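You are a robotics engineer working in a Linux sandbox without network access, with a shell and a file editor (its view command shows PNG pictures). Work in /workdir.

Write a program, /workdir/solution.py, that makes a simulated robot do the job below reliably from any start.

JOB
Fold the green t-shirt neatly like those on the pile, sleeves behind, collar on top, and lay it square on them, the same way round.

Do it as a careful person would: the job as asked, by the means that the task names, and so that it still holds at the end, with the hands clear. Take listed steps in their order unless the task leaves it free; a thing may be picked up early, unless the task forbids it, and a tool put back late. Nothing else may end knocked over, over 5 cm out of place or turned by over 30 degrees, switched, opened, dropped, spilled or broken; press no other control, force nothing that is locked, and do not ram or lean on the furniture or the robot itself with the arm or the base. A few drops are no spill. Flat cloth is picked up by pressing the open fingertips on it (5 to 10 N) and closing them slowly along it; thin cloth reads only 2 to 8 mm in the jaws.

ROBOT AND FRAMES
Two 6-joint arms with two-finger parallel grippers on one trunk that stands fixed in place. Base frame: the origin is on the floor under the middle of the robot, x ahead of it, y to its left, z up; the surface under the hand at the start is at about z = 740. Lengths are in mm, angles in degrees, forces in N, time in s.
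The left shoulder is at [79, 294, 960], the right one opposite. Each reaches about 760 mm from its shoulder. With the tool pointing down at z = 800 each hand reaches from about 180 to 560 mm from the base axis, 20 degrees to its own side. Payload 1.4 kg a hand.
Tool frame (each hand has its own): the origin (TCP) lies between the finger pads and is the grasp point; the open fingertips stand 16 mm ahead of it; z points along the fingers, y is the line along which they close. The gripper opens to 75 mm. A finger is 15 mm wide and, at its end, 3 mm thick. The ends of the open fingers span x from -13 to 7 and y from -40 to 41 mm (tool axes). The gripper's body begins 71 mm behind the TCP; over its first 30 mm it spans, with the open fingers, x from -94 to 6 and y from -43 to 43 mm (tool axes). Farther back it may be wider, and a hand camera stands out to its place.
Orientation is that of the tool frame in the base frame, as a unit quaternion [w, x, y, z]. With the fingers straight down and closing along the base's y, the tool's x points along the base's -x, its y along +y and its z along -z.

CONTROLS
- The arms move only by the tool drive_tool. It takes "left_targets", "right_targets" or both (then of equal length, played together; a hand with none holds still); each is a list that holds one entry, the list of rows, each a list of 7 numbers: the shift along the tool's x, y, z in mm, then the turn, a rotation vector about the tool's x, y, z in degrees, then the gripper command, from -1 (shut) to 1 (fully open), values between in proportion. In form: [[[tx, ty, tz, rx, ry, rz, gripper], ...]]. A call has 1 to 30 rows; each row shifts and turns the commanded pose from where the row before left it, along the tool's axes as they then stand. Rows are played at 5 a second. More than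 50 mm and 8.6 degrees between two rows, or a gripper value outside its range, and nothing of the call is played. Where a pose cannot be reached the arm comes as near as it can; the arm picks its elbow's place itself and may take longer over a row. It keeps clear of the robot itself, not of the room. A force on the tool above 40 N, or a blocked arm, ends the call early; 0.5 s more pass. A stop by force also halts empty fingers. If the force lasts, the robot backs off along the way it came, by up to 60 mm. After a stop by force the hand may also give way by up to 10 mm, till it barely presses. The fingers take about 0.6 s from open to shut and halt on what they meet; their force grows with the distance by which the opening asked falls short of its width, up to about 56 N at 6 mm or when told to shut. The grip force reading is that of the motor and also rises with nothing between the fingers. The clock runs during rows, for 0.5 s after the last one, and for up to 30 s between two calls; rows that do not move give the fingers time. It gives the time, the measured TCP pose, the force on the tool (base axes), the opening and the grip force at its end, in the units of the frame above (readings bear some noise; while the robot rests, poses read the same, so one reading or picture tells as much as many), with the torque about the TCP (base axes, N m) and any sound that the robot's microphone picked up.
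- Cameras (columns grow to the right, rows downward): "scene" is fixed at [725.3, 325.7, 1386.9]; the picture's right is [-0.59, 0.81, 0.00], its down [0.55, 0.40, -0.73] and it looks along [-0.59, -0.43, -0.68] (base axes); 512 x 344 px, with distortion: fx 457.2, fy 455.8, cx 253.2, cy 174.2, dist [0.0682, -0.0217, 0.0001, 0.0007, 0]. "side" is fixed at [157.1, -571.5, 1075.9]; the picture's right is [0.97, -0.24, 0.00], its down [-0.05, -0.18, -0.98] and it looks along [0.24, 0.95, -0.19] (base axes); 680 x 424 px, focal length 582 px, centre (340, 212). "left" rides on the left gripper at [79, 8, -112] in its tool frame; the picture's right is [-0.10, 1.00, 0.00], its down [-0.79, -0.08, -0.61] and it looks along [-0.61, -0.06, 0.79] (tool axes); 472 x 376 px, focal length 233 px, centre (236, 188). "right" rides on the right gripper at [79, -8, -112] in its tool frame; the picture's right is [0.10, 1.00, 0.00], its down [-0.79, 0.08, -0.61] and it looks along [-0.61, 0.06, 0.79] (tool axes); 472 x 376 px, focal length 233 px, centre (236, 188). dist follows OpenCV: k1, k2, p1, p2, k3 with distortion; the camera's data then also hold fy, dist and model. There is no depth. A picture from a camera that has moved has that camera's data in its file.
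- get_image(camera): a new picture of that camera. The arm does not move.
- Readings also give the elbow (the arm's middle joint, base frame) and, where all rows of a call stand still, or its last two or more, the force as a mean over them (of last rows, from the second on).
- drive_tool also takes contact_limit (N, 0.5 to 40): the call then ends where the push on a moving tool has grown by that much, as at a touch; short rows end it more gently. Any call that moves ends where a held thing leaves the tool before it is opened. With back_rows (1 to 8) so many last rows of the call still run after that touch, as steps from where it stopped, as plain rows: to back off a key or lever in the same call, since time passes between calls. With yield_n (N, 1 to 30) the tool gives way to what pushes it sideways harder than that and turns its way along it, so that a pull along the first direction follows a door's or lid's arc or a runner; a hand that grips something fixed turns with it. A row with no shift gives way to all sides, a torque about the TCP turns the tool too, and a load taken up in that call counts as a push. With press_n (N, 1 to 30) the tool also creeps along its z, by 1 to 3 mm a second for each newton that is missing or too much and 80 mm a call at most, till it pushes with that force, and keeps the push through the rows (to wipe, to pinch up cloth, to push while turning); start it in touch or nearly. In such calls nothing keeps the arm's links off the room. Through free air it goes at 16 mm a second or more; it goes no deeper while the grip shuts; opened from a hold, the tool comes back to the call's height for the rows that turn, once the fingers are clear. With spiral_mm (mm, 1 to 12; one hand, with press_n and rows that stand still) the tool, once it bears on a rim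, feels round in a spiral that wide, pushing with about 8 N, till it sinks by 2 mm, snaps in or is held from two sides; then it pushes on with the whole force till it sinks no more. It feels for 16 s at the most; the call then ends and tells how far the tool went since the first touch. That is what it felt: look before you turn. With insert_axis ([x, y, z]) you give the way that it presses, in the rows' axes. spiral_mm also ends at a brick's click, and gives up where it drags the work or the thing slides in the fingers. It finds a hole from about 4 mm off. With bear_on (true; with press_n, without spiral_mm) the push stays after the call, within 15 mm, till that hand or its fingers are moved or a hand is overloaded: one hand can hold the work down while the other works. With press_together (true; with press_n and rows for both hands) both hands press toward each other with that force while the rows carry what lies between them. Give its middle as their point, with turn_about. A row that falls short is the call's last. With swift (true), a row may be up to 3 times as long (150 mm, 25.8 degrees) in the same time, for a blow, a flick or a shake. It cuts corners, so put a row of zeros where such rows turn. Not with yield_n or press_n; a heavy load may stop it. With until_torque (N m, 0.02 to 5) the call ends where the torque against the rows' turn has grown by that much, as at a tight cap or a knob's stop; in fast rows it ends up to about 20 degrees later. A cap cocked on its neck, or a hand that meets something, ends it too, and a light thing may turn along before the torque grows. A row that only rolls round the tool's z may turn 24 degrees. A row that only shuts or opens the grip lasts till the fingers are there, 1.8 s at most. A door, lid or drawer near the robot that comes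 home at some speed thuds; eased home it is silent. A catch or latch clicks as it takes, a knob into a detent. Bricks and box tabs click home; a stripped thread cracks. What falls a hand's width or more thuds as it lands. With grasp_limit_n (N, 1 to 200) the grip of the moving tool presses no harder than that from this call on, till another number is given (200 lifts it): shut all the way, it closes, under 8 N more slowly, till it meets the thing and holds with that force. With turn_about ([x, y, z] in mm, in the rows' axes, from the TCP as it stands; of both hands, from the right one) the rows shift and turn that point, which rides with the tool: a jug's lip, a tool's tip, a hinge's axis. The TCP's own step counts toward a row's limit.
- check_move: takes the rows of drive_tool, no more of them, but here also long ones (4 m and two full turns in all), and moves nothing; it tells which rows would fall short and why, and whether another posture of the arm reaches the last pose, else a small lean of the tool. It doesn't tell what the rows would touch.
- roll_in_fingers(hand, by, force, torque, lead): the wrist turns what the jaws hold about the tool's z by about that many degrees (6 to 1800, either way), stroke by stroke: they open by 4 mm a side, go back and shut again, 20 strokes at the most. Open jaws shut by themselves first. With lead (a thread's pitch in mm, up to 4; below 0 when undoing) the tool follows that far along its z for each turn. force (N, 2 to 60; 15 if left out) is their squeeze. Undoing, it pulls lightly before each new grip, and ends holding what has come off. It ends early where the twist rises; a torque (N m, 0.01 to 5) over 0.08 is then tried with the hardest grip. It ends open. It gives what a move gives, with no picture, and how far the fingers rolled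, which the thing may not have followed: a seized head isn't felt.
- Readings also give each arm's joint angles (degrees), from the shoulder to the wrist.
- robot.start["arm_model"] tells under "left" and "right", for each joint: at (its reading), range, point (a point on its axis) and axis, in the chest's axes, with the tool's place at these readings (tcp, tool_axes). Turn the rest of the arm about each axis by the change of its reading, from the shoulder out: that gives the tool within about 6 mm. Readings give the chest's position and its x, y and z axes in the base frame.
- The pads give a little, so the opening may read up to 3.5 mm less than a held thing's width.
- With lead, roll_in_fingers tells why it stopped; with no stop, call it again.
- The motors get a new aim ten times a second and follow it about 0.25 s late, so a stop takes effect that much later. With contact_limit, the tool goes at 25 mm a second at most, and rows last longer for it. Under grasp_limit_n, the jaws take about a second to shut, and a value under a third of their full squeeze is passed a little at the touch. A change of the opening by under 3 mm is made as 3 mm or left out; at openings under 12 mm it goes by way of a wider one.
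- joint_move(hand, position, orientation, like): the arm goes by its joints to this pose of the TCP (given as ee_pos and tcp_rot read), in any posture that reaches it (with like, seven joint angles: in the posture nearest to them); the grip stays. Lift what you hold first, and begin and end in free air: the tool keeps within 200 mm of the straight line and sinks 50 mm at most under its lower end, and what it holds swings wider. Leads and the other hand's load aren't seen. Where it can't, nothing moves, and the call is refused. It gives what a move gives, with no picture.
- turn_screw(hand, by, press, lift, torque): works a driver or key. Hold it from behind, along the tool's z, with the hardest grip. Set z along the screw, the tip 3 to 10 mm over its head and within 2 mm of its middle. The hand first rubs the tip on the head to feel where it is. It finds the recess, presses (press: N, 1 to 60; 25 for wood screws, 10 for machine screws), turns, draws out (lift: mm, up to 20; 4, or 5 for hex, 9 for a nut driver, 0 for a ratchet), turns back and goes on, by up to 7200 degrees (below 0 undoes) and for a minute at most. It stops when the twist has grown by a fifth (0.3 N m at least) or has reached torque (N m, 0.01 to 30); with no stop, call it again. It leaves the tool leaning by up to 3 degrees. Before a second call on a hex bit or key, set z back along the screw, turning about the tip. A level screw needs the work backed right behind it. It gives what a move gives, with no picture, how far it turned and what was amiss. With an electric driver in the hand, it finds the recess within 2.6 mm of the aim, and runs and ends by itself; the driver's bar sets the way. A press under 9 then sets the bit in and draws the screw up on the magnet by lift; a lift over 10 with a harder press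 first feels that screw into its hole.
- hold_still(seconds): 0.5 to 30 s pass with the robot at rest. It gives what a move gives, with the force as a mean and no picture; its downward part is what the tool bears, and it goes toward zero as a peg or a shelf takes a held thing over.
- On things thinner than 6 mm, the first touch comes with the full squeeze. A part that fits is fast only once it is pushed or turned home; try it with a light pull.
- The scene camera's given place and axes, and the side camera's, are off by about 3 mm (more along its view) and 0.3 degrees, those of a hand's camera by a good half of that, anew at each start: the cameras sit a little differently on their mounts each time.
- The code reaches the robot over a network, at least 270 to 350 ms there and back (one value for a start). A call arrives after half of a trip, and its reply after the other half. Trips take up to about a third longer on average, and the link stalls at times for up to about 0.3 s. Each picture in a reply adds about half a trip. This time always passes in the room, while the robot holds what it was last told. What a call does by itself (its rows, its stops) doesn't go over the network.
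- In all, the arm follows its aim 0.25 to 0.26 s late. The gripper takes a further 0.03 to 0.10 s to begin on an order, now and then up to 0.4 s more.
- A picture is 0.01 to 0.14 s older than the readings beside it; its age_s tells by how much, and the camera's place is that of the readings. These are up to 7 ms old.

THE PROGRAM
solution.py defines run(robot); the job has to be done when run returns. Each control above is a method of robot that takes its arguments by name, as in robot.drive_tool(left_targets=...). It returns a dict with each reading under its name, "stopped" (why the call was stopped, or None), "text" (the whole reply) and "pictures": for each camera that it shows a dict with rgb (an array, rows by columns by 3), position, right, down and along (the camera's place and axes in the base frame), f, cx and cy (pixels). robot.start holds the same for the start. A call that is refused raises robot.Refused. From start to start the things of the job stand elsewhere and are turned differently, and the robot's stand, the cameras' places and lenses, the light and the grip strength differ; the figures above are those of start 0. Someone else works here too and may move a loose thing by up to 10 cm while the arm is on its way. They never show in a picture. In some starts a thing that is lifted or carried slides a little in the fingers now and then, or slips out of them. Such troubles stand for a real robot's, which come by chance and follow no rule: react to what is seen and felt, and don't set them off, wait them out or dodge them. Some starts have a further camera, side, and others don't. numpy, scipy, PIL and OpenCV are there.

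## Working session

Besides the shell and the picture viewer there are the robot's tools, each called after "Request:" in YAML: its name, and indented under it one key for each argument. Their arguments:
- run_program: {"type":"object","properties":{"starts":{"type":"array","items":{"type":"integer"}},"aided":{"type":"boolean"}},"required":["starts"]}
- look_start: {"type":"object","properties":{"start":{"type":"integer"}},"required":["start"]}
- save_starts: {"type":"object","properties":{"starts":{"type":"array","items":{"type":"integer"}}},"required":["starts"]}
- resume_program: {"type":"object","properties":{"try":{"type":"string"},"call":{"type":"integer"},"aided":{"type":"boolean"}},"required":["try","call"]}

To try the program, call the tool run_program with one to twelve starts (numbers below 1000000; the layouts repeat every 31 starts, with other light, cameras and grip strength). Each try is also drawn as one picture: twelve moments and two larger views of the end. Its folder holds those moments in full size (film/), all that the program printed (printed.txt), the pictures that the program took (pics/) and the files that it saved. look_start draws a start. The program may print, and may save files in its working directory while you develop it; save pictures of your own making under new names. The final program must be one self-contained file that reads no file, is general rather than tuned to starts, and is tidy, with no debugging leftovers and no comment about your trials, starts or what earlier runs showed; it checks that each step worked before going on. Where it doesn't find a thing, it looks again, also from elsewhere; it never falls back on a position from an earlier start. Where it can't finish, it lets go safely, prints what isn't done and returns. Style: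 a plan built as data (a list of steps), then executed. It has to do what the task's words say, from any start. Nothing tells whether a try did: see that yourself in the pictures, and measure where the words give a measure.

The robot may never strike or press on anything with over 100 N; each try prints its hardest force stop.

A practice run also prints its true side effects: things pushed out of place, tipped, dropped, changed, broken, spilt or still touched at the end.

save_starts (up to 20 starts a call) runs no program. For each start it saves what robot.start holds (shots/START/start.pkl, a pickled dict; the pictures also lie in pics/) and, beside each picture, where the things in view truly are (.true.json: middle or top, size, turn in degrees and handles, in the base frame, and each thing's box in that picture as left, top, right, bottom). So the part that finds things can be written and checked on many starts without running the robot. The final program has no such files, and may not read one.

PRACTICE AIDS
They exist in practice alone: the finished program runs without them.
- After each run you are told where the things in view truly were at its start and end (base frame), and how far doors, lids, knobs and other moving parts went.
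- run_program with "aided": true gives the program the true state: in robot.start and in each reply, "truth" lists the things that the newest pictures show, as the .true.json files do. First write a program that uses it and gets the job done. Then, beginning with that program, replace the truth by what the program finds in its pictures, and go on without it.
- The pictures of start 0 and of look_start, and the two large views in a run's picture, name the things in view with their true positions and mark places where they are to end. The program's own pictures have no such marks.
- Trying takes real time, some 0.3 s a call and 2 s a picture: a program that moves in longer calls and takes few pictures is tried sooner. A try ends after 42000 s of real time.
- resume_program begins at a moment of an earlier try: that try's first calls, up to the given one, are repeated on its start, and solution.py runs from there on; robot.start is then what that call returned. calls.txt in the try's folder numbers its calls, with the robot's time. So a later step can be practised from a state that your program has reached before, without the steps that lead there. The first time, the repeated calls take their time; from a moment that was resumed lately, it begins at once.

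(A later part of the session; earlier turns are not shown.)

```bash
cd /workdir && cat src/a_kin.py src/d_arms.py
```

```text
import copy

import cv2
import numpy as np
from scipy import ndimage as ndi
from scipy.spatial.transform import Rotation as Rot

# ---------------------------------------------------------------- the robot's geometry

HANDS = ("left", "right")
SIGN = {"left": 1.0, "right": -1.0}
LOW = np.array([-148., -88., 2., -88., 2., -118.])
HIGH = np.array([173., 118., 175., 88., 178., 118.])
WRIST_TO_TCP = np.array([44., 0., 166.3])
TIP = 16.                        # the fingertips stand this far ahead of the TCP
TABLE_Z = 740.
STAND = (170., 800., 430.)       # the robot's own stand: front, underside, half width
UP = np.array([0., 0., 1.])


class Trouble(Exception):
    """A step has gone wrong; the text says how."""


class Again(Trouble):
    """Nothing is spoilt, but the step has to start over from a new look."""


def unit(v):
    v = np.asarray(v, float)
    return v / max(np.linalg.norm(v), 1e-9)


def excess(value):
    return np.clip(value, 0, None)


def heading(v):
    return float(np.degrees(np.arctan2(v[1], v[0])))


def compass(deg):
    return np.array([np.cos(np.radians(deg)), np.sin(np.radians(deg))])


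def spin(deg):
    c, s = compass(deg)
    return np.array([[c, -s], [s, c]])


def wrap(deg, period=360.):
    return (deg + period / 2) % period - period / 2


def quat(q):
    return Rot.from_quat([q[1], q[2], q[3], q[0]]).as_matrix()


def turn(axis, deg):
    x, y, z = unit(axis)
    K = np.array([[0, -z, y], [z, 0, -x], [-y, x, 0]])
    a = np.radians(deg)
    return np.eye(3) + np.sin(a) * K + (1 - np.cos(a)) * K @ K


def rotvec(R):
    return Rot.from_matrix(R).as_rotvec(degrees=True)


def tool(yaw=0., lean=0., toward=None):
    """Fingers down, turned by yaw about the vertical, then with the tips leant toward a heading."""
    c, s = compass(yaw if toward is None else toward)
    return turn([s, -c, 0], lean) @ turn(UP, yaw) @ np.diag([-1., 1., -1.])


def shoulder(hand):
    return np.array([60., 300. * SIGN[hand], 960.])


def fk(hand, q):
    s = SIGN[hand]
    a2, a3, a4 = np.radians(np.cumsum(q[1:4]))
    r = 20 + 264 * np.sin(a2) + 245 * np.sin(a3) - 60 * np.cos(a3) + 74 * np.sin(a4)
    h = 264 * np.cos(a2) + 245 * np.cos(a3) + 60 * np.sin(a3) + 74 * np.cos(a4)
    Z = turn(UP, -s * q[0])
    R = Z @ turn([0, 1, 0], np.degrees(a4)) @ turn([1, 0, 0], -s * (q[4] - 90)) @ turn(UP, -s * q[5])
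    return shoulder(hand) + Z @ [r, 0, h] + R @ WRIST_TO_TCP, R


def ik(hand, p, R):
    """The joint angles for a TCP pose (or many sets of axes), and the mm of stretch that the arm has to spare."""
    s = SIGN[hand]
    w = np.asarray(p, float) - R @ WRIST_TO_TCP - shoulder(hand)
    az = np.arctan2(w[..., 1], w[..., 0])
    c, n = np.cos(az)[..., None], np.sin(az)[..., None]
    rad, lat, up = c * R[..., 0, :] + n * R[..., 1, :], c * R[..., 1, :] - n * R[..., 0, :], R[..., 2, :]
    a4 = (np.arctan2(rad[..., 2], up[..., 2]) + np.pi / 2) % (2 * np.pi) - np.pi / 2
    x0 = np.cos(a4)[..., None] * rad - np.sin(a4)[..., None] * up
    q5 = np.pi / 2 + s * np.arcsin(np.clip(lat[..., 2], -1, 1))
    q6 = -s * np.arctan2(-x0[..., 1], x0[..., 0])
    r, h = np.hypot(w[..., 0], w[..., 1]) - 20 - 74 * np.sin(a4), w[..., 2] - 74 * np.cos(a4)
    d, l1, l2 = np.hypot(r, h), 264., np.hypot(245., 60.)
    e = np.arccos(np.clip((d * d - l1 * l1 - l2 * l2) / (2 * l1 * l2), -1, 1))
    q2 = np.arctan2(r, h) - np.arctan2(l2 * np.sin(e), l1 + l2 * np.cos(e))
    q3 = e + np.arctan2(60., 245.)
    return np.degrees(np.stack([-s * az, q2, q3, a4 - q2 - q3, q5, q6], -1)), l1 + l2 - d


def sag(hand, q):
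    """What gravity adds to the joint readings: the shoulder gives, and the wrist's play is taken up."""
    a2, a3, a4 = np.radians(np.cumsum(q[1:4]))
    out = (264 * np.sin(a2) * 2.7 + (245 * np.sin(a3) - 60 * np.cos(a3)) * 2.1) / 1000
    side = -np.sin(np.radians(q[4] - 90)) * np.cos(a4)
    return np.array([0, .42 * out, 0, .25 * np.tanh(6 * np.sin(a4)), -.33 * np.tanh(5 * side), 0])


def skeleton(hand, p, R):
    """Points along the arm, from the shoulder to the TCP."""
    q = ik(hand, p, R)[0]
    a2, a3, a4 = np.radians(np.cumsum(q[1:4]))
    links = np.array([(20, 0, 0), (264 * np.sin(a2), 0, 264 * np.cos(a2)), (-60 * np.cos(a3), 0, 60 * np.sin(a3)),
                      (245 * np.sin(a3), 0, 245 * np.cos(a3)), (74 * np.sin(a4), 0, 74 * np.cos(a4))])
    joints = shoulder(hand) + np.cumsum(links, 0) @ turn(UP, -SIGN[hand] * q[0]).T
    joints = np.vstack([joints, p + R @ [-44, 0, -80], p])
    return np.linspace(joints[:-1], joints[1:], 6).reshape(-1, 3)


def apart(left, right):
    """How near the two arms come to each other in these poses."""
    return float(np.linalg.norm(skeleton("left", *left)[:, None] - skeleton("right", *right), axis=-1).min())


def reach(hand, xy):
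    return float(np.linalg.norm(np.asarray(xy, float)[:2] - shoulder(hand)[:2]))


# ---------------------------------------------------------------- moving

# Outer points of the gripper's body and camera (tool axes), and the leans that a carrying hand may take.
BODY = np.array([(100, 0, -112), (85, 0, -90), (-94, 50, -71), (-94, -50, -71), (6, 50, -71), (6, -50, -71),
                 (-44, 70, -110), (-44, -70, -110), (-90, 0, -200), (0, 0, -240)], float)
LEANS = np.array([(a, b, 0) for a in np.arange(-96, 97, 8.) for b in np.arange(-96, 97, 8.) if np.hypot(a, b) < 97])
LEANING = Rot.from_rotvec(LEANS, degrees=True).as_matrix()
GIVES = np.array([0, 12, -12, 25, -25, 45, -45, 80, -80])       # by which its yaw may give way
ARMS_APART = 156.           # the least distance between the two arms' middle lines


def slack(hand, p, R):
    """How comfortably the arm takes this pose, clear of table and stand; below zero it cannot."""
    q, spare = ik(hand, p, R)
    wrist = np.asarray(p, float) - R @ WRIST_TO_TCP - shoulder(hand)
    body = np.asarray(p, float)[..., None, :] + BODY @ np.swapaxes(R, -1, -2)
    over_stand = np.maximum(body[..., 0] - STAND[0], body[..., 2] - STAND[1] - 55)
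    room = np.minimum(body[..., 2] - TABLE_Z, over_stand).min(-1) - 10
    return np.min([spare / 2, (q - LOW).min(-1), (HIGH - q).min(-1), 110 - np.abs(q[..., 0]), room / 2,
                   np.hypot(wrist[..., 0], wrist[..., 1]) / 4 - 20], axis=0)


def steer(hand, R, points, yaws, others=None, slant=0.):
    """Tool axes along a path, as upright and as steady as reach allows. Where the other hand carries too,
    the cloth's line between them keeps the direction in the fingers that it had when pinched at this slant."""
    last, cost, trail = R[None], np.zeros(1), []
    for k, (p, yaw) in enumerate(zip(points, yaws)):
        tools = np.concatenate([LEANING @ tool(yaw + give) for give in GIVES])
        own = (np.add.outer(.8 * np.abs(GIVES), np.linalg.norm(LEANS, axis=1) / 3).ravel()
               + 4 * excess(6 - slack(hand, p, tools)) ** 2)
        if others is not None:
            line, span = unit(others[k] - p), np.linalg.norm(others[k] - p)
            askew = np.degrees(np.arccos(np.clip(tools @ (line @ tool(yaw, slant)) @ line, -1, 1)))
            own += askew * 150 / span + 3 * excess(tools @ [-44, 0, -80] @ line - (span - ARMS_APART) / 2)
        best = np.argsort(own)[:700]
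        tools = tools[best]
        swing = np.degrees(np.arccos(np.clip((tools.reshape(-1, 9) @ last.reshape(-1, 9).T - 1) / 2, -1, 1)))
        total = cost + swing ** 2 / 8
        trail.append((tools, total.argmin(1)))
        last, cost = tools, total.min(1) + own[best]
    k, axes = int(cost.argmin()), []
    for tools, before in trail[::-1]:
        axes.append(tools[k])
        k = before[k]
    return axes[::-1]


def yaw_of(R):
    """The tool's turn about the vertical, its lean taken out."""
    upright = turn(np.cross(R[:, 2], -UP), np.degrees(np.arccos(np.clip(-R[2, 2], -1, 1)))) @ R
    return heading(-upright[:, 0])


def blend(a, b, share):
    """The pose part of the way from a to b."""
    r = rotvec(a[1].T @ b[1])
    return a[0] + share * (b[0] - a[0]), a[1] @ turn(r, share * np.linalg.norm(r))


class Arms:
    """Drives both arms in true base coordinates, through the rig's calibration."""

    def __init__(self, robot, rig):
        self.robot, self.rig, self.reply = robot, rig, robot.start
        self.sent = {h: self.read(h) for h in HANDS}
        self.grip = {h: 1. for h in HANDS}
        self.slant = {h: 0. for h in HANDS}

    def read(self, hand):
        return np.array(self.reply[hand + "_ee_pos"], float), quat(self.reply[hand + "_tcp_rot"])

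    def true(self, hand, pose):
        return fk(hand, self.rig.true_joints(hand, ik(hand, *pose)[0]))

    def at(self, hand):
        return self.true(hand, self.read(hand))

    def aim(self, hand):
        return self.true(hand, self.sent[hand])

    def gap(self, hand):
        return float(self.reply[hand + "_finger_gap"])

    def force(self, hand):
        return np.array(self.reply[hand + "_ft_force"], float)

    def command(self, hand, p, R):
        q = self.rig.read_joints(hand, ik(hand, p, R)[0])
        return fk(hand, np.clip(q, LOW + [1, 1, 16, 1, 1, 1], HIGH - 1))

    def play(self, paths, **options):
        """paths: for each hand a list of (commanded place, axes, grip), one a row. False if it ended early."""
        count = max(len(path) for path in paths.values())
        for first in range(0, count, 30):
            rows = {}
            for h, path in paths.items():
                rows[h + "_targets"] = [[]]
                for p, R, g in (path + [path[-1]] * (count - len(path)))[first:first + 30]:
                    p0, R0 = self.sent[h]
                    rows[h + "_targets"][0].append([float(v) for v in (*R0.T @ (p - p0), *rotvec(R0.T @ R), g)])
                    self.sent[h], self.grip[h] = (p, R), g
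            self.reply = self.robot.drive_tool(**rows, **options)
            if self.reply["stopped"] or "out of reach" in self.reply["text"]:
                self.sent.update({h: self.read(h) for h in paths})
                return False
        return True

    @staticmethod
    def cut(starts, between, step, angle):
        """Cuts a move into as few rows as keep every hand within a row's limits."""
        def size(a, b):
            return max(max(np.linalg.norm(b[h][0] - a[h][0]) / step,
                           np.linalg.norm(rotvec(a[h][1].T @ b[h][1])) / angle) for h in starts)

        shares = np.linspace(0, 1, 9)
        fine = [starts] + [{h: between(h, t) for h in starts} for t in shares[1:]]
        length = np.cumsum([0] + [size(a, b) + 1e-6 for a, b in zip(fine, fine[1:])])
        rows, last = [], starts
        for t in np.interp(np.linspace(0, length[-1], int(1.02 * length[-1]) + 2)[1:], length, shares):
            row = {h: between(h, t) for h in starts}
            parts = int(size(last, row) / 1.03) + 1
            rows += [{h: (*blend(last[h], row[h], (i + 1) / parts), row[h][2]) for h in starts} for i in range(parts)]
            last = row
        return {h: [row[h] for row in rows] for h in starts}

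    def route(self, ways, step):
        """ways: for each hand equally many waypoints (true place, axes, grip or None)."""
        paths = {h: [] for h in ways}
        last = {h: (*self.aim(h), self.grip[h]) for h in ways}
        for k in range(len(next(iter(ways.values())))):
            goal = {h: (np.asarray(w[k][0], float), w[k][1], last[h][2] if w[k][2] is None else w[k][2])
                    for h, w in ways.items()}

            def between(h, t):
                return (*self.command(h, *blend(last[h], goal[h], t)), goal[h][2])

            starts = {h: paths[h][-1] if paths[h] else self.sent[h] for h in ways}
            for h, rows in self.cut(starts, between, step, 8.2).items():
                paths[h] += rows
            last = goal
        return paths

    def move(self, ways, step=45.):
        return self.play(self.route(ways, step))

    def carry(self, tracks, step=45., grip=None):
        """tracks: for each hand equally many places (x, y, z), each with a new yaw as a fourth number if it turns."""
        marks = {}
        for h, track in tracks.items():
            p, R = self.aim(h)
            out = heading(p - shoulder(h))
            marks[h] = [np.r_[p, out + wrap(yaw_of(R) - out)]]
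            for w in track:
                marks[h].append(np.r_[w, marks[h][-1][3]][:4])
        legs = np.max([np.linalg.norm(np.diff(m, axis=0) * [1, 1, 1, step / 8], axis=1) for m in marks.values()], 0)
        counts = np.ceil(legs / (2 * step) + 1e-6).astype(int)
        fine = {h: np.vstack([np.linspace(a, b, n + 1)[1:] for a, b, n in zip(m, m[1:], counts)])
                for h, m in marks.items()}
        ways = {}
        for h, f in fine.items():
            others = next((g[:, :3] for k, g in fine.items() if k != h), None)
            axes = steer(h, self.aim(h)[1], f[:, :3], f[:, 3], others, self.slant[h])
            ways[h] = [(w[:3], R, grip) for w, R in zip(f, axes)]
        return self.move(ways, step * 1.05)

    def posture(self, goals, grip=1.):
        """Goes by the joints to the given readings."""
        now = {h: ik(h, *self.sent[h])[0] for h in goals}
        rows = self.cut({h: self.sent[h] for h in goals},
                        lambda h, t: (*fk(h, now[h] + t * (np.array(goals[h]) - now[h])), grip), 80., 18.)
        return self.play(rows, swift=True)

    def look(self, camera):
        return self.rig.view(camera, self.robot.get_image(camera=camera)["pictures"][camera])
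```

```bash
cd /workdir && cat src/e_cloth.py src/f_hands.py
```

```text
# ---------------------------------------------------------------- finding the shirts

SHIRT_WIDTH, SHIRT_LENGTH = 480., 679.      # a flat t-shirt, from the hem to the collar's peaks
NECK = 148.                                 # between the collar's peaks


class Frame:
    """A place and a heading on the table; its own coordinates run ahead and to the left."""

    def __init__(self, origin, deg):
        self.origin, self.heading = np.array(origin, float), float(deg)

    def at(self, ahead, left=0.):
        return self.origin + spin(self.heading) @ [ahead, left]

    def local(self, points):
        return (points - self.origin) @ spin(self.heading)

    def box(self, length, width):
        return np.array([self.at(a * length / 2, b * width / 2) for a, b in ((1, 1), (1, -1), (-1, -1), (-1, 1))])


class Blob:
    """A patch of cloth in a top view."""

    def __init__(self, mask):
        self.mask = mask
        self.points = TopView.place(np.argwhere(mask)[:, ::-1])
        self.area = len(self.points) * TopView.CELL ** 2
        self.middle = self.points.mean(0)
        rim = max(cv2.findContours(np.uint8(mask), cv2.RETR_EXTERNAL, cv2.CHAIN_APPROX_NONE)[0], key=len)
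        self.rim = TopView.place(rim[:, 0])
        self.field = (ndi.distance_transform_edt(~mask) - ndi.distance_transform_edt(mask) + mask - .5) * TopView.CELL

    def outside(self, points):
        """How far points lie outside the cloth; below zero they lie on it."""
        cells = TopView.cell(points)
        return ndi.map_coordinates(self.field, [cells[..., 1], cells[..., 0]], order=1, mode="nearest")

    def extreme(self, deg, near=None, within=1e9):
        """The rim's farthest point toward a heading, if asked only among those near a place."""
        rim = self.rim if near is None else self.rim[np.linalg.norm(self.rim - near, axis=1) < within]
        if len(rim) == 0:
            raise Again("the cloth is not where it was expected")
        far = rim @ compass(deg)
        return rim[far > far.max() - 1.5].mean(0)

    def bends(self, arm=8):
        """By how many degrees the rim turns at each of its points; above zero at corners that jut out."""
        ahead, behind = np.roll(self.rim, -arm, 0) - self.rim, self.rim - np.roll(self.rim, arm, 0)
        return wrap(np.degrees(np.arctan2(*ahead.T[::-1]) - np.arctan2(*behind.T[::-1])))

    def long_axis(self):
        return heading(np.linalg.eigh(np.cov(self.points.T))[1][:, 1])


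def patches(mask):
    """The patches of a mask that are large enough to be a shirt, the largest first."""
    label, count = ndi.label(mask)
    sizes = np.bincount(label.ravel(), minlength=count + 1)[1:] * TopView.CELL ** 2
    return [Blob(label == i + 1) for i in np.argsort(-sizes) if sizes[i] > 15000]


def footprint(corners):
    return cv2.fillPoly(np.zeros(TopView.SHAPE, np.uint8), [np.int32(np.round(TopView.cell(corners)))], 1) > 0


class Heap:
    """A dropped shirt: it tapers to a tip, and at its broad end a shoulder and a corner of the hem show."""

    def __init__(self, blob):
        def breadth(deg):
            ahead = blob.points @ compass(deg)
            return np.sum(ahead > ahead.max() - 110)

        pointed = min((blob.long_axis(), blob.long_axis() + 180), key=breadth)
        self.rim, self.tip = blob.rim, blob.extreme(pointed)
        self.axis = heading(blob.middle - self.tip)
        self.shoulder_out, self.hem_out = self.axis - 52, self.axis + 70
        self.shoulder = blob.extreme(self.shoulder_out, blob.middle + 190 * compass(self.axis - 25), 110)
        self.hem = blob.extreme(self.hem_out, blob.middle + 145 * compass(self.axis + 58), 45)


class Body(Frame):
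    """A spread shirt with its collar to the robot's right, measured from the near corner of its hem:
    ahead runs toward the collar, left away from the robot."""

    def __init__(self, blob):
        seam, hem = np.arange(20., 380, 12), np.arange(20., 200, 12)
        points = np.vstack([np.c_[seam, 0 * seam], np.c_[0 * hem, hem]])
        normals = np.array([(0., -1.)] * len(seam) + [(-1., 0.)] * len(hem))

        def misses(origins, deg):
            p, n = origins[..., None, :] + points @ spin(deg).T, normals @ spin(deg).T
            return np.maximum(np.abs(blob.outside(p + 7 * n) - 7), np.abs(blob.outside(p - 7 * n) + 7))

        grid = np.stack(np.meshgrid(np.arange(-3, 4.), np.arange(-3, 4.)), -1).reshape(-1, 2)
        origins, turns = blob.rim[::4], np.arange(-122, -57, 4.)
        for step in (10, 6, 3, 1.5, .7):
            costs = np.array([(1 - 1 / (1 + (misses(origins, deg) / (6 + step)) ** 2)).mean(-1) for deg in turns])
            i, j = np.unravel_index(costs.argmin(), costs.shape)
            super().__init__(origins[j], turns[i])
            origins, turns = self.origin + .6 * step * grid, self.heading + step * np.arange(-3, 4) / 10
        self.fit = float(np.mean(misses(self.origin, self.heading) < 10))

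    def shown_length(self, blob):
        """How far the near half of the shirt extends from the hem."""
        rim = self.local(blob.rim)
        return float(rim[(rim[:, 1] > 100) & (rim[:, 1] < SHIRT_WIDTH / 2), 0].max(initial=0))

    def on_shoulder(self, blob, distance, inset):
        """The point this far down the near shoulder from the collar's peak, a little inside its edge.
        None while the peak, a sharp corner of the outline, is tucked under."""
        ahead, left = self.local(blob.rim).T
        sharpness = blob.bends() * ((ahead > SHIRT_LENGTH - 75) & (left > 115) & (left < SHIRT_WIDTH / 2))
        peak = sharpness.argmax()
        below = (np.abs(np.linalg.norm(blob.rim - blob.rim[peak], axis=1) - distance) < 4) & (left < left[peak] - distance / 2)
        if sharpness[peak] < 55 or not below.any():
            return None
        return blob.rim[below].mean(0) - inset * compass(self.heading)


class Oblong(Frame):
    """A folded shirt, or a pile of them: its middle, the heading of its collar, and its measures."""

    def __init__(self, blob, collar):
        super().__init__(blob.middle, collar)
        for band in (30, 10, 5):
            rim = self.local(blob.rim)
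            back, front = rim[:, 0].min(), rim[:, 0].max()
            flank = rim[(rim[:, 0] > back + 45) & (rim[:, 0] < front - 65)]
            self.sides = [self.line(flank[flank[:, 1] * sign > 0], band) for sign in (1, -1)]
            slope, offset = np.mean(self.sides, axis=0)
            rear = rim[(np.abs(rim[:, 1] - offset) < 90) & (rim[:, 0] < 0)]
            back = np.median(rear[:, 0]) if len(rear) else back
            self.origin, self.heading = self.at((back + front) / 2, offset), self.heading + np.degrees(np.arctan(slope))
        self.rim = rim = self.local(blob.rim)
        self.peaks = np.array([self.foremost(*sorted((30 * sign, 120 * sign))) for sign in (1, -1)])
        self.length = float(self.peaks[:, 0].mean() + (front - back) / 2)
        self.back, self.width = float(back - front) / 2, float(self.sides[0][1] - self.sides[1][1])
        self.neck = float(self.peaks[:, 1].mean())
        self.dip = float(self.peaks[:, 0].mean() - self.foremost(self.neck - 12, self.neck + 12)[0])
        self.fill = blob.area / (self.length * self.width)

    @staticmethod
    def line(points, band):
        if len(points) < 20:
            raise Again("the folded shirt has no straight sides")
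        fit = np.polyfit(*points.T, 1)
        for _ in range(4):
            fit = np.polyfit(*points.T, 1, w=1 / np.hypot(1, (np.polyval(fit, points[:, 0]) - points[:, 1]) / band))
        return fit

    def foremost(self, right, left):
        rim = self.rim[(self.rim[:, 1] > right) & (self.rim[:, 1] < left)]
        if len(rim) == 0:
            raise Again("the folded shirt shows no collar")
        return rim[rim[:, 0] > rim[:, 0].max() - 1.5].mean(0)

    def placed(self, spot):
        """The same thing, expected at another spot."""
        other = copy.copy(self)
        other.origin, other.heading = spot.origin, spot.heading
        return other

    def outline(self, margin=0.):
        return self.box(self.length + 2 * margin, self.width + 2 * margin)

    def still_in(self, cloth):
        """Whether it lies where it lay, though other cloth may now touch it."""
        around = footprint(self.outline(30)) & ~footprint(self.outline(10))
        return cloth[footprint(self.outline(-10))].mean() > .96 and cloth[around].mean() < .3

    def rear(self, left):
        """The point of its back edge that lies this far to the left."""
        behind = self.rim[(np.abs(self.rim[:, 1] - left) < 10) & (self.rim[:, 0] < 0), 0]
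        return self.at(np.median(behind) if len(behind) else self.back, left)

    def edges(self, ahead):
        """How far to the left its left and its right edge lie, this far from its back end."""
        across = self.rim[np.abs(self.rim[:, 0] - self.back - ahead) < 10, 1]
        if not (np.any(across > 0) and np.any(across < 0)):
            raise Again("the folded shirt is shorter than it should be")
        return float(np.median(across[across > 0])), float(np.median(across[across < 0]))


def find_pile(cloth, last=None):
    """The neatest oblong in a mask, or the one nearest to where it last was; cloth that touches it is cut away."""
    found = []
    for core in patches(cv2.morphologyEx(np.uint8(cloth), cv2.MORPH_OPEN, disc(35)) > 0):
        (col, row), (a, b), deg = cv2.minAreaRect(np.float32(TopView.cell(core.rim)))
        frame = Frame(TopView.place((col, row)), -90 - deg + (90 if b > a else 0))
        if core.area > .85 * a * b * TopView.CELL ** 2:
            box = frame.box(max(a, b) * TopView.CELL + 50, min(a, b) * TopView.CELL + 14)
            blob = patches(cloth & footprint(box))[0]
            found.append(max((Oblong(blob, wrap(frame.heading + flip)) for flip in (0, 180)),
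                             key=lambda o: -abs(wrap(o.heading - last.heading)) if last else o.dip))
    found = [o for o in found if not last or np.linalg.norm(o.origin - last.origin) < 220]
    if not found:
        raise Again("the pile is not in sight")
    return max(found, key=lambda o: -np.linalg.norm(o.origin - last.origin) if last else o.fill)


# ---------------------------------------------------------------- handling cloth

PARKED = [-25, 5, 75, 84, 90, 60]
FULL_REACH = 668.           # from a shoulder, for a hand that may lean as it likes
NEAREST_X = 240.            # a hand keeps this far ahead of the trunk
HELD_GAP = 1.2              # the jaws read more than this on cloth
FINGERTIPS = np.array([(x, y, 0.) for x in (-13, 7) for y in (-30, 30)])


def tips_at(xy, z, R, grip=None):
    """The waypoint that puts the fingertips at a place."""
    return np.array([*xy, z]) - TIP * R[:, 2], R, grip


def pinch_axes(hand, xy, yaw, period=180.):
    """Axes that close along the table, as near to yaw and as upright as the arm's reach allows."""
    out = heading(xy - shoulder(hand)[:2])
    first = out - 110 + (yaw - out + 110) % 5
    y, lean = (a.ravel() for a in np.meshgrid(first + np.arange(0, 220, 5.), np.arange(-30, 51, 5.)))
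    R = np.array([tool(*c) for c in zip(y, lean)])
    ease = np.min([slack(hand, np.array([*xy, TABLE_Z + dz]) - TIP * R[:, :, 2], R) for dz in (-3, 45)], 0)
    cost = np.abs(wrap(y - yaw, period)) + .7 * np.abs(lean) + .15 * np.abs(y - out) + 8 * np.clip(4 - ease, 0, None)
    if ease.max() < 0:
        raise Trouble("the cloth is out of the %s hand's reach" % hand)
    return R[np.where(ease < 0, np.inf, cost).argmin()]


class Hands(Arms):
    """Pinching, carrying and laying down."""

    def holds(self, hand):
        return self.grip[hand] < -.9 and HELD_GAP < self.gap(hand) < 20

    def tips(self, hand):
        p, R = self.at(hand)
        return p + TIP * R[:, 2]

    def must(self, done):
        if not done and self.reply["stopped"]:
            raise Trouble("a move was stopped: %s" % self.reply["stopped"])

    def park(self, *hands):
        self.must(self.posture({h: PARKED for h in hands}))

    def hover(self, grasps, opening, z=TABLE_Z + 105):
        """grasps: for each hand the place and the axes that it is to come down with."""
        goals = {}
        for h, (xy, R) in grasps.items():
            p, out = tips_at(xy, z, R)[0], heading(xy - shoulder(h)[:2])
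            if slack(h, p, R) < 3:
                R = steer(h, R, [p], [out + wrap(yaw_of(R) - out)])[0]
            goals[h] = ik(h, *self.command(h, p, R))[0]
        self.must(self.posture(goals, opening))

    def pinch(self, grasps, least=HELD_GAP, sweep=(0., 0.)):
        """Presses the open fingertips on the cloth and closes them along it, moving on by sweep as they close."""
        opening = {h: self.grip[h] for h in grasps}
        touch = {h: TABLE_Z + 3 - min(FINGERTIPS @ R[2]) for h, (_, R) in grasps.items()}
        self.slant.update({h: -np.degrees(np.arcsin(R[2, 0])) for h, (_, R) in grasps.items()})
        self.must(self.move({h: [tips_at(xy, touch[h] + dz, R) for dz in (40, 9)] for h, (xy, R) in grasps.items()}))
        grasps = {h: (xy + .8 * np.clip(xy - self.tips(h)[:2], -10, 10), R) for h, (xy, R) in grasps.items()}
        for attempt in range(3):
            ways = {}
            for h, (xy, R) in grasps.items():
                # The farther an arm is stretched, the softer it is, and the deeper it has to aim.
                z = touch[h] - np.clip((reach(h, xy) / 100) ** 2, 5, 15) * (1 + attempt / 4)
                ways[h] = [tips_at(xy, step, R) for step in np.linspace(touch[h] + 9, z, 4)[1:]]
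                for k, share in enumerate(np.minimum(np.arange(1, 9) / 7, 1)):
                    grip = opening[h] - share * (1 + opening[h])
                    ways[h].append(tips_at(xy + share * np.array(sweep), z, R @ turn(UP, .25 * (-1) ** k), grip))
            self.move(ways)
            enough = least if attempt < 2 else HELD_GAP
            grasps = {h: g for h, g in grasps.items() if not (self.holds(h) and self.gap(h) > enough)}
            if not grasps:
                return
            self.must(self.move({h: [tips_at(xy, touch[h] + dz, R, opening[h]) for dz in (-3, 0, 3, 9)]
                                 for h, (xy, R) in grasps.items()}))
        raise Again("the fingers did not get hold of the cloth")

    def haul(self, tracks):
        """Carries cloth along the tracks and checks that it is still held."""
        done = self.carry(tracks)
        if not all(self.holds(h) for h in tracks):
            raise Trouble("the cloth slipped out of the fingers")
        self.must(done)

    def haul_pair(self, way, span, twist):
        """way: for the middle between the hands x, y, z and, unless zero, the heading and the left hand's extra
        height; twist: each hand's yaw against the heading."""
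        way = [(*w, 0, 0)[:5] for w in way]
        self.haul({h: [(*Frame((x, y), deg).at(0, SIGN[h] * np.sqrt(span ** 2 - rise ** 2) / 2),
                        z + SIGN[h] * rise / 2, deg + twist[h]) for x, y, z, deg, rise in way] for h in HANDS})

    def span(self):
        return float(np.linalg.norm(self.at("left")[0] - self.at("right")[0]))

    def stretch(self, middle, span, longest, twist):
        """Draws the hands apart until the cloth between them is taut; returns its length."""
        for span in np.arange(span, longest, 22.):
            if span - self.span() < 0:
                continue
            self.haul_pair([middle], span, twist)
            if span - self.span() > 24:
                return self.span()
        raise Trouble("the hands do not hold the two ends of one edge")

    def release(self, *hands, opening=-.2):
        self.must(self.move({h: [(self.aim(h)[0] + UP * dz, self.aim(h)[1], opening) for dz in (1.5, 3, 6, 70)]
                             for h in hands}))
```

```bash
cd /workdir && cat src/g_routes.py src/i_plan.py src/dev.py; cat tools/build.sh; cat tools/tv.py; cat tools/lib.py
```

```text
# ---------------------------------------------------------------- planning where things go

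PINCH_REACH = 635.          # as far from its shoulder as a hand pinches well
GRIP_SPAN = 174.            # between the hands on a folded shirt
TRAIL = 350.                # a dragged heap swings round a point this far behind the fingers
PUSH_CURVE = .1             # degrees a millimetre that a pushed pile follows the hand's turn


def outside_box(points, frame, length, width):
    """How far points lie outside an oblong; below zero they lie within it."""
    over = np.abs(frame.local(points)) - [length / 2, width / 2]
    return np.linalg.norm(excess(over), axis=-1) + np.minimum(over.max(-1), 0)


def plan_drag(heap, pile, near_edge):
    """By what to drag the heap's tip so that its shoulder comes within the right hand's reach, and where that ends."""
    points = np.vstack([heap.tip, heap.shoulder, heap.hem, heap.rim[::12]]) - heap.tip

    def dragged(shift):
        axis = heap.axis
        for _ in range(8):
            axis -= np.degrees(compass(axis + 90) @ shift / 8 / TRAIL)
        return heap.tip + shift + points @ spin(axis - heap.axis).T

    def cost(shift):
        tip, shoulder_at, hem, *rim = dragged(shift)
        return (np.linalg.norm(shift) / 8 + excess(reach("right", shoulder_at) - PINCH_REACH + 35)
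                + 2 * excess(max(NEAREST_X + 5, near_edge + 15) - hem[0])
                + 3 * excess(max(NEAREST_X + 15, near_edge + 30) - tip[0])
                + 5 * excess(25 - outside_box(np.array(rim), pile, pile.length, pile.width).min()))

    best = min((far * compass(heap.axis + off) for far in range(0, 281, 10) for off in range(130, 196, 5)), key=cost)
    return best, dragged(best)[1]


def plan_aside(held, heap, grasp):
    """Where the right hand takes the heap's shoulder, so that the left hand has room for its grasp."""
    def room(place):
        R = steer("right", held[1], [place], [yaw_of(held[1])])[0]
        return min(apart(tips_at(grasp[0], TABLE_Z + dz, grasp[1])[:2], (place, R)) for dz in (0, 105, 160))

    places = [np.r_[held[0][:2] + far * compass(heap.axis - 160), 950] for far in range(95, 350, 25)]
    return next((place for place in places if room(place) > ARMS_APART + 15), places[-1])


def plan_push(pile, home):
    """The poses of a pile pushed toward home. It goes square to its left edge and turns with the hand.
    Returns them with a measure of what is then left to wish for."""
    t = np.linspace(0, 1, 13)
    change, bulge = (a.reshape(-1, 1) for a in np.meshgrid(np.arange(-40, 41, 2.), np.arange(-12, 13, 2.)))
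    turned = pile.heading + change * t + 4 * bulge * t * (1 - t)
    steps = np.moveaxis(compass((turned[:, 1:] + turned[:, :-1]) / 2 - 90), 0, -1) / (len(t) - 1)
    way, wanted = steps.sum(1), home.origin - pile.origin
    length = excess(way @ wanted / (way ** 2).sum(1))
    miss = np.linalg.norm(wanted - way * length[:, None], axis=1)
    bend = (np.abs(change) + 4 * np.abs(bulge))[:, 0]
    cost = np.hypot(miss, 1.6 * (turned[:, -1] - home.heading)) + .05 * bend + 10 * excess(bend - PUSH_CURVE * length)
    k = int(cost.argmin())
    places = pile.origin + np.vstack([[0, 0], np.cumsum(steps[k], 0)]) * length[k]
    return [Frame(p, deg) for p, deg in zip(places, turned[k])], float(cost[k])


def awkwardness(spot, pile, packet, near_edge):
    """How badly a spot suits the pile: both hands have to reach over it, and it has to keep off the folded shirt."""
    corners = packet.outline()
    rim = np.linspace(corners, np.roll(corners, 1, 0), 12).reshape(-1, 2)
    return (3 * excess(reach("left", spot.at(175, GRIP_SPAN / 2)) - FULL_REACH - 4)
            + 3 * excess(NEAREST_X - min(spot.at(-160, side)[0] for side in (-GRIP_SPAN / 2, GRIP_SPAN / 2)))
            + 3 * excess(spot.heading - heading(spot.at(-160, -GRIP_SPAN / 2) - shoulder("right")[:2]) - 16)
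            + excess(near_edge - 10 - spot.box(pile.length, pile.width)[:, 0].min())
            + np.interp(outside_box(rim, spot, pile.length, pile.width).min(), [-50, 15, 25, 45], [400, 30, 6, 0]))


def plan_staging(home, packet, near_edge):
    """A spot that suits the pile, from which it can be pushed back home."""
    spots = [Frame((x, y), deg) for x in range(380, 541, 10) for y in range(-300, -119, 10) for deg in range(-10, 31, 5)]
    costs = np.array([awkwardness(spot, home, packet, near_edge) for spot in spots])
    best = min(np.argsort(costs)[:300],
               key=lambda k: costs[k] + plan_push(spots[k], home)[1] + .1 * abs(spots[k].heading - home.heading))
    return spots[best]


# ---------------------------------------------------------------- the plan

# Each step: what it is for, how it is done, and how it is checked.
PLAN = [
    ("calibrate arms and cameras on the table's edges", Job.calibrate, Job.see_shirt),
    ("make room beside the heap", Job.make_room, None),
    ("bring the heap within reach", Job.draw_heap_near, None),
    ("spread the shirt out", Job.spread, Job.see_body),
    ("fold the sides and sleeves behind", Job.fold_sides, Job.see_strip),
    ("fold the hem behind", Job.fold_across, Job.see_packet),
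    ("bring the pile within reach", Job.fetch_pile, None),
    ("lay the shirt on the pile", Job.stack, None),
]
# These are done even when the plan breaks off.
CLOSING = [
    ("put the pile back in its place", Job.return_pile, None),
    ("take the hands away", Job.let_go, None),
]


def attempt(job, action):
    """Runs an action; if it asks for a new look, it gets one from more places, twice at most."""
    for retry in range(3):
        try:
            return action(job)
        except Again:
            if retry == 2:
                raise
            job.let_go()
            job.views, job.thorough = None, True


def execute(job, steps):
    """Returns True if every step was done and passed its check."""
    for k, (purpose, *actions) in enumerate(steps):
        try:
            for action in filter(None, actions):
                job.thorough = False
                attempt(job, action)
        except (Trouble, job.hands.robot.Refused) as trouble:
            print("Not done: %s (%s)." % ("; ".join(step[0] for step in steps[k:]), trouble))
            job.let_go()
            job.views = None
            return False
    return True


def run(robot):
    job = Job(robot)
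    if execute(job, PLAN) & execute(job, CLOSING):
        print("The shirt is folded and lies on the pile.")


# ---- development tracer
import os, re, time, glob, pickle, signal, traceback
class Watchdog(BaseException): pass
def _bark(*a): raise Watchdog()
DRY = os.getcwd().startswith('/tmp/dry'); _T0 = time.time(); WALL = 14000; LAST = 99; FIRST = None; SNAP = True
START = int((re.findall(r'start(\d+)', os.getcwd()) or [-1])[-1])
np.set_printoptions(precision=1, suppress=True, linewidth=200)
_log = open('log.txt', 'a'); _calls = [0]; _n = [0]; STEP = ['']; NOTE = []
def log(*a): print(*a, file=_log, flush=True)
def note(*a): log('#', *a); NOTE.append(' '.join(map(str, a)))
def rnd(x): return np.round(np.asarray(x, float)).astype(int).tolist()
class Counting:
    def __init__(s, r): s._r = r; s.start = r.start; s.Refused = r.Refused
    def __getattr__(s, k):
        f = getattr(s._r, k)
        def g(**kw):
            if time.time() - _T0 > WALL: raise Watchdog()
            _calls[0] += 1; r = f(**kw); s.clock = r.get('clock', getattr(s, 'clock', 0)); return r
        return g
_play = Arms.play
def _traced(self, paths, **kw):
    n = max(map(len, paths.values())); g = lambda h, i: (paths[h][min(i, len(paths[h]) - 1)] if h in paths else self.sent[h])[:2]
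    c = min(apart(g('left', i), g('right', i)) for i in range(n)); sl = min(float(slack(h, *w[:2])) for h in paths for w in paths[h])
    low = min(w[0][2] for p in paths.values() for w in p); x = min(w[0][0] for p in paths.values() for w in p)
    self0 = {h: self.sent[h][0][2] for h in paths}
    t = time.time(); want = {h: p[-1] for h, p in paths.items()}; ok = _play(self, paths, **kw)
    odd = [l for l in self.reply['text'].split('\n') if l and not l.startswith(('left_', 'right_', 'chest', 'clock')) and 'joints allow' not in l and not l.startswith('stops so far')]
    log('c%d %.0fs r%.0f n%d' % (_calls[0], self.reply['clock'], time.time() - t, n), [o[:130] for o in odd] or '', 'NEAR %d' % c if c < 152 else '', 'SLACK %.0f' % sl if sl < -.5 else '', 'LOWX %d' % x if x < 228 and low < 900 else '', 'DIP %d' % low if kw.get('swift') and low < min(min(self0[h], want[h][0][2]) for h in paths) - 5 and low < 900 else '',
        *['| %s %s l%d e%s F%s g%.1f' % (h[0], rnd(self.at(h)[0]), np.degrees(np.arccos(-self.at(h)[1][2, 2])), rnd(self.read(h)[0] - want[h][0]), rnd(self.force(h)), self.gap(h)) for h in paths] if low < 1000 or not kw.get('swift') else [])
    if odd and not DRY: NOTE.append('c%d %s' % (_calls[0], odd[0][:70]))
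    return ok
Arms.play = _traced
_haul = Hands.haul
def _snapped(self, tracks):
    try: _haul(self, tracks)
    finally:
        if SNAP and not DRY and len(tracks) == 2 and self.at('left')[0][2] > 1100: self.robot.get_image(camera='scene')
Hands.haul = _snapped
def paint(views, z=TABLE_Z + 3):
    T = TopView; rows, cols = np.indices(T.SHAPE, dtype=np.float32); grid = np.stack([T.X0 - T.CELL * rows, T.Y0 - T.CELL * cols, np.full_like(rows, z)], -1)
    colour = np.zeros(T.SHAPE + (3,), np.float32); total = np.zeros(T.SHAPE, np.float32)
    for v in views:
        uv = v.project(grid); w, g, y = v.classes(); inner = cv2.distanceTransform(np.pad(np.uint8(v.unblocked()), 1), cv2.DIST_L2, 3)[1:-1, 1:-1]
        L = cv2.remap(np.dstack([w | g | y, np.minimum(inner / 10, 1)]).astype(np.float32), uv, None, cv2.INTER_LINEAR)
        ray = grid - np.float32(v.pose[0]); far = np.linalg.norm(ray, axis=-1); weight = L[..., 1] * (np.abs(ray[..., 2]) / far) ** 6 * (2.2 * v.f[0] / far) ** 2
        level = np.median(v.rgb[w], axis=0) if w.sum() > 500 else np.median(v.rgb, axis=(0, 1))
        rgb = cv2.remap(v.rgb, uv, None, cv2.INTER_CUBIC) * np.float32([190, 150, 105] / (level + 1))
        sharp = np.float32(weight ** 6 * (.02 + ndi.maximum_filter(L[..., 0], 9)) ** 3); colour += rgb * sharp[..., None]; total += sharp
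    return np.ascontiguousarray(np.uint8(np.clip(colour / (total[..., None] + 1e-30), 0, 255))[..., ::-1])
_pictures = Job.pictures; _pending = []
def flush(job):
    for name, V in _pending:
        z = job.pile_z + 8 if name.endswith(('stack', 'return_pile')) else TABLE_Z + 3
        cv2.imwrite(name + '.png', paint(V, z)); top = TopView(V, job.rig.table, z)
        np.savez_compressed(name, cloth=top.cloth, print=top.print, seen=top.seen, calls=[v.call for v in V])
    _pending.clear()
def _kept(self, postures, hands=HANDS):
    V = _pictures(self, postures, hands)
    if len(V) < 18 and not DRY:
        _pending.append(('top%02d_%s' % (_n[0], STEP[0]), V)); _n[0] += 1
    return V
Job.pictures = _kept
_look = Arms.look
def _numbered(self, cam): v = _look(self, cam); v.call = _calls[0]; return v
Arms.look = _numbered
def brief(o): return '%s %.0f L%.0f W%.0f neck%.0f fill%.2f' % (rnd(o.origin), o.heading, o.length, o.width, o.neck, o.fill)
def watch(cls, name, tell):
    f = getattr(cls, name)
    def g(self, *a, **k):
        r = f(self, *a, **k); tell(self, r, *a); return r
    g.__name__ = name; setattr(cls, name, g)
    for steps in (PLAN, CLOSING): steps[:] = [tuple(g if x is f else x for x in s) for s in steps]
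watch(Job, 'see_pile', lambda j, r: log('pile', brief(r)))
watch(Job, 'see_strip', lambda j, r: log('strip', brief(r), rnd([r.edges(a) for a in (25, 310, r.length - 70)])))
watch(Job, 'see_packet', lambda j, r: log('packet', brief(r), rnd([r.edges(a) for a in (25, 180, r.length - 70)])))
watch(Body, '__init__', lambda b, r, blob: log('body', rnd(b.origin), round(b.heading), 'fit %.2f area %.2f' % (b.fit, blob.area / 480 / 679)))
watch(Body, 'on_shoulder', lambda b, r, blob, *a: log('shoulder', None if r is None else rnd(b.local(r)), 'shown', round(b.shown_length(blob))))
watch(Heap, '__init__', lambda h, r, blob: log('heap', rnd([h.tip, h.shoulder, h.hem]), round(h.axis), 'reach', round(reach('right', h.shoulder)), 'area', round(blob.area)))
watch(Hands, 'stretch', lambda h, r, *a: note('span', round(r)))
watch(Hands, 'pinch', lambda h, r, g, *a: log('pinched', [(k, rnd(v[0]), round(yaw_of(v[1])), rnd(h.tips(k)[:2] - v[0]), h.gap(k)) for k, v in g.items()]))
watch(Rig, 'fit', lambda g, r, *a: log('fit %.2f' % r, g.x))
_attempt = attempt
def attempt(job, action):
    def traced(j):
        try: return action(j)
        except Trouble as e: note(action.__name__, type(e).__name__, e); raise
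    if not action.__name__.startswith('see_'): STEP[0] = action.__name__; log('==', STEP[0])
    try: return _attempt(job, traced)
    finally: flush(job)
def pack(o): return (type(o).__name__, o.__dict__) if isinstance(o, Frame) else o
def unpack(o):
    if isinstance(o, tuple) and o[0] in ('Frame', 'Oblong'):
        r = object.__new__(globals()[o[0]]); r.__dict__.update(o[1]); return r
    return o
def save(job, k):
    h = job.hands
    pickle.dump(dict(k=k, call=_calls[0], clock=h.robot.clock, n=_n[0], rig=job.rig.__dict__, sent=h.sent, grip=h.grip, reply={k: v for k, v in h.reply.items() if k != 'pictures'},
                     job={k: pack(v) for k, v in job.__dict__.items() if k not in ('rig', 'hands', 'views')}), open('step%d.pkl' % k, 'wb'))
    pickle.dump(job.rig.__dict__, open('rig.pkl', 'wb')); log('CHECKPOINT', k, 'call', _calls[0], 'wall', int(time.time() - _T0))
def restore(robot):
    for f in sorted(glob.glob('/workdir/runs/*_start%d/step*.pkl' % START))[::-1]:
        s = pickle.load(open(f, 'rb'))
        if abs(s['clock'] - robot.start['clock']) < .25: break
    else: raise SystemExit('no checkpoint')
    job = Job.__new__(Job); job.rig = Rig.__new__(Rig); job.rig.__dict__.update(s['rig']); robot.start = s['reply']; job.hands = Hands(robot, job.rig)
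    job.hands.sent, job.hands.grip, job.views = s['sent'], s['grip'], None; job.__dict__.update({k: unpack(v) for k, v in s['job'].items()})
    _calls[0], _n[0] = s['call'], s['n']; robot.clock = s['clock']; log('resumed', f); return job, s['k']
def run(robot):
    try: signal.signal(signal.SIGPROF, _bark); signal.setitimer(signal.ITIMER_PROF, 500, 5)
    except Exception as e: log('no watchdog', e)
    try:
        robot = Counting(robot); job, first = restore(robot) if robot.start['clock'] > 1 else (Job(robot), 0)
        for k, step in list(enumerate(PLAN))[first:LAST]:
            if not execute(job, [step]): break
            save(job, k + 1)
            if step[1].__name__ == 'fold_sides': note('strip', brief(Oblong(job.see_shirt(), -90)))
            if step[1].__name__ == 'fold_across': note('packet', brief(job.packet))
        if LAST > len(PLAN): execute(job, CLOSING)
        if job.home: note('home', rnd(job.pile.origin - job.home.origin), round(job.pile.heading - job.home.heading))
    except BaseException:
        log(traceback.format_exc()); print(traceback.format_exc()[-400:])
    finally:
        try: signal.setitimer(signal.ITIMER_PROF, 0)
        except Exception: pass
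    log('wall', int(time.time() - _T0)); print('; '.join(NOTE)[-420:])
#!/bin/bash
# build.sh final | build.sh 'python lines for the dev build' [exp file]
cd /workdir
if [ "$1" = final ]; then cat src/[a-z]_*.py > solution.py; else (cat src/[a-z]_*.py src/dev.py; echo "$1"; [ -n "$2" ] && cat "$2") > solution.py; fi
python3 -m py_compile solution.py
"""tv.py out cols scale crop(r0:r1:c0:c1|-) files... : montage of top views with the cloth mask's outline"""
import sys,cv2,numpy as np
sys.path.insert(0,'/workdir/tools')
from mont import mont
r0,r1,c0,c1=map(int,sys.argv[4].split(':')) if sys.argv[4]!='-' else (40,420,60,760)
ims=[];fs=[f for f in sys.argv[5:] if f.endswith('.png')]
for f in fs: ims.append(cv2.imread(f)[r0:r1,c0:c1])
mont(ims,int(sys.argv[2]),sys.argv[1],float(sys.argv[3]),[f.split('start')[1][:-4] for f in fs])
import sys,glob,pickle,json,os,time
sys.path.insert(0,'/workdir/tools')
from pics import load
from mont import mont
for _f in sorted(glob.glob('/workdir/src/[a-z]_*.py')): exec(compile(open(_f).read(),_f,'exec'))
np.set_printoptions(precision=2,suppress=True,linewidth=200)
def start_of(n): return pickle.load(open(f'/workdir/shots/{n%31}/start.pkl','rb'))
def views_of(rig,fs): return [rig.view(f[:-4].split('_')[-1],load(f)) for f in fs]
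```

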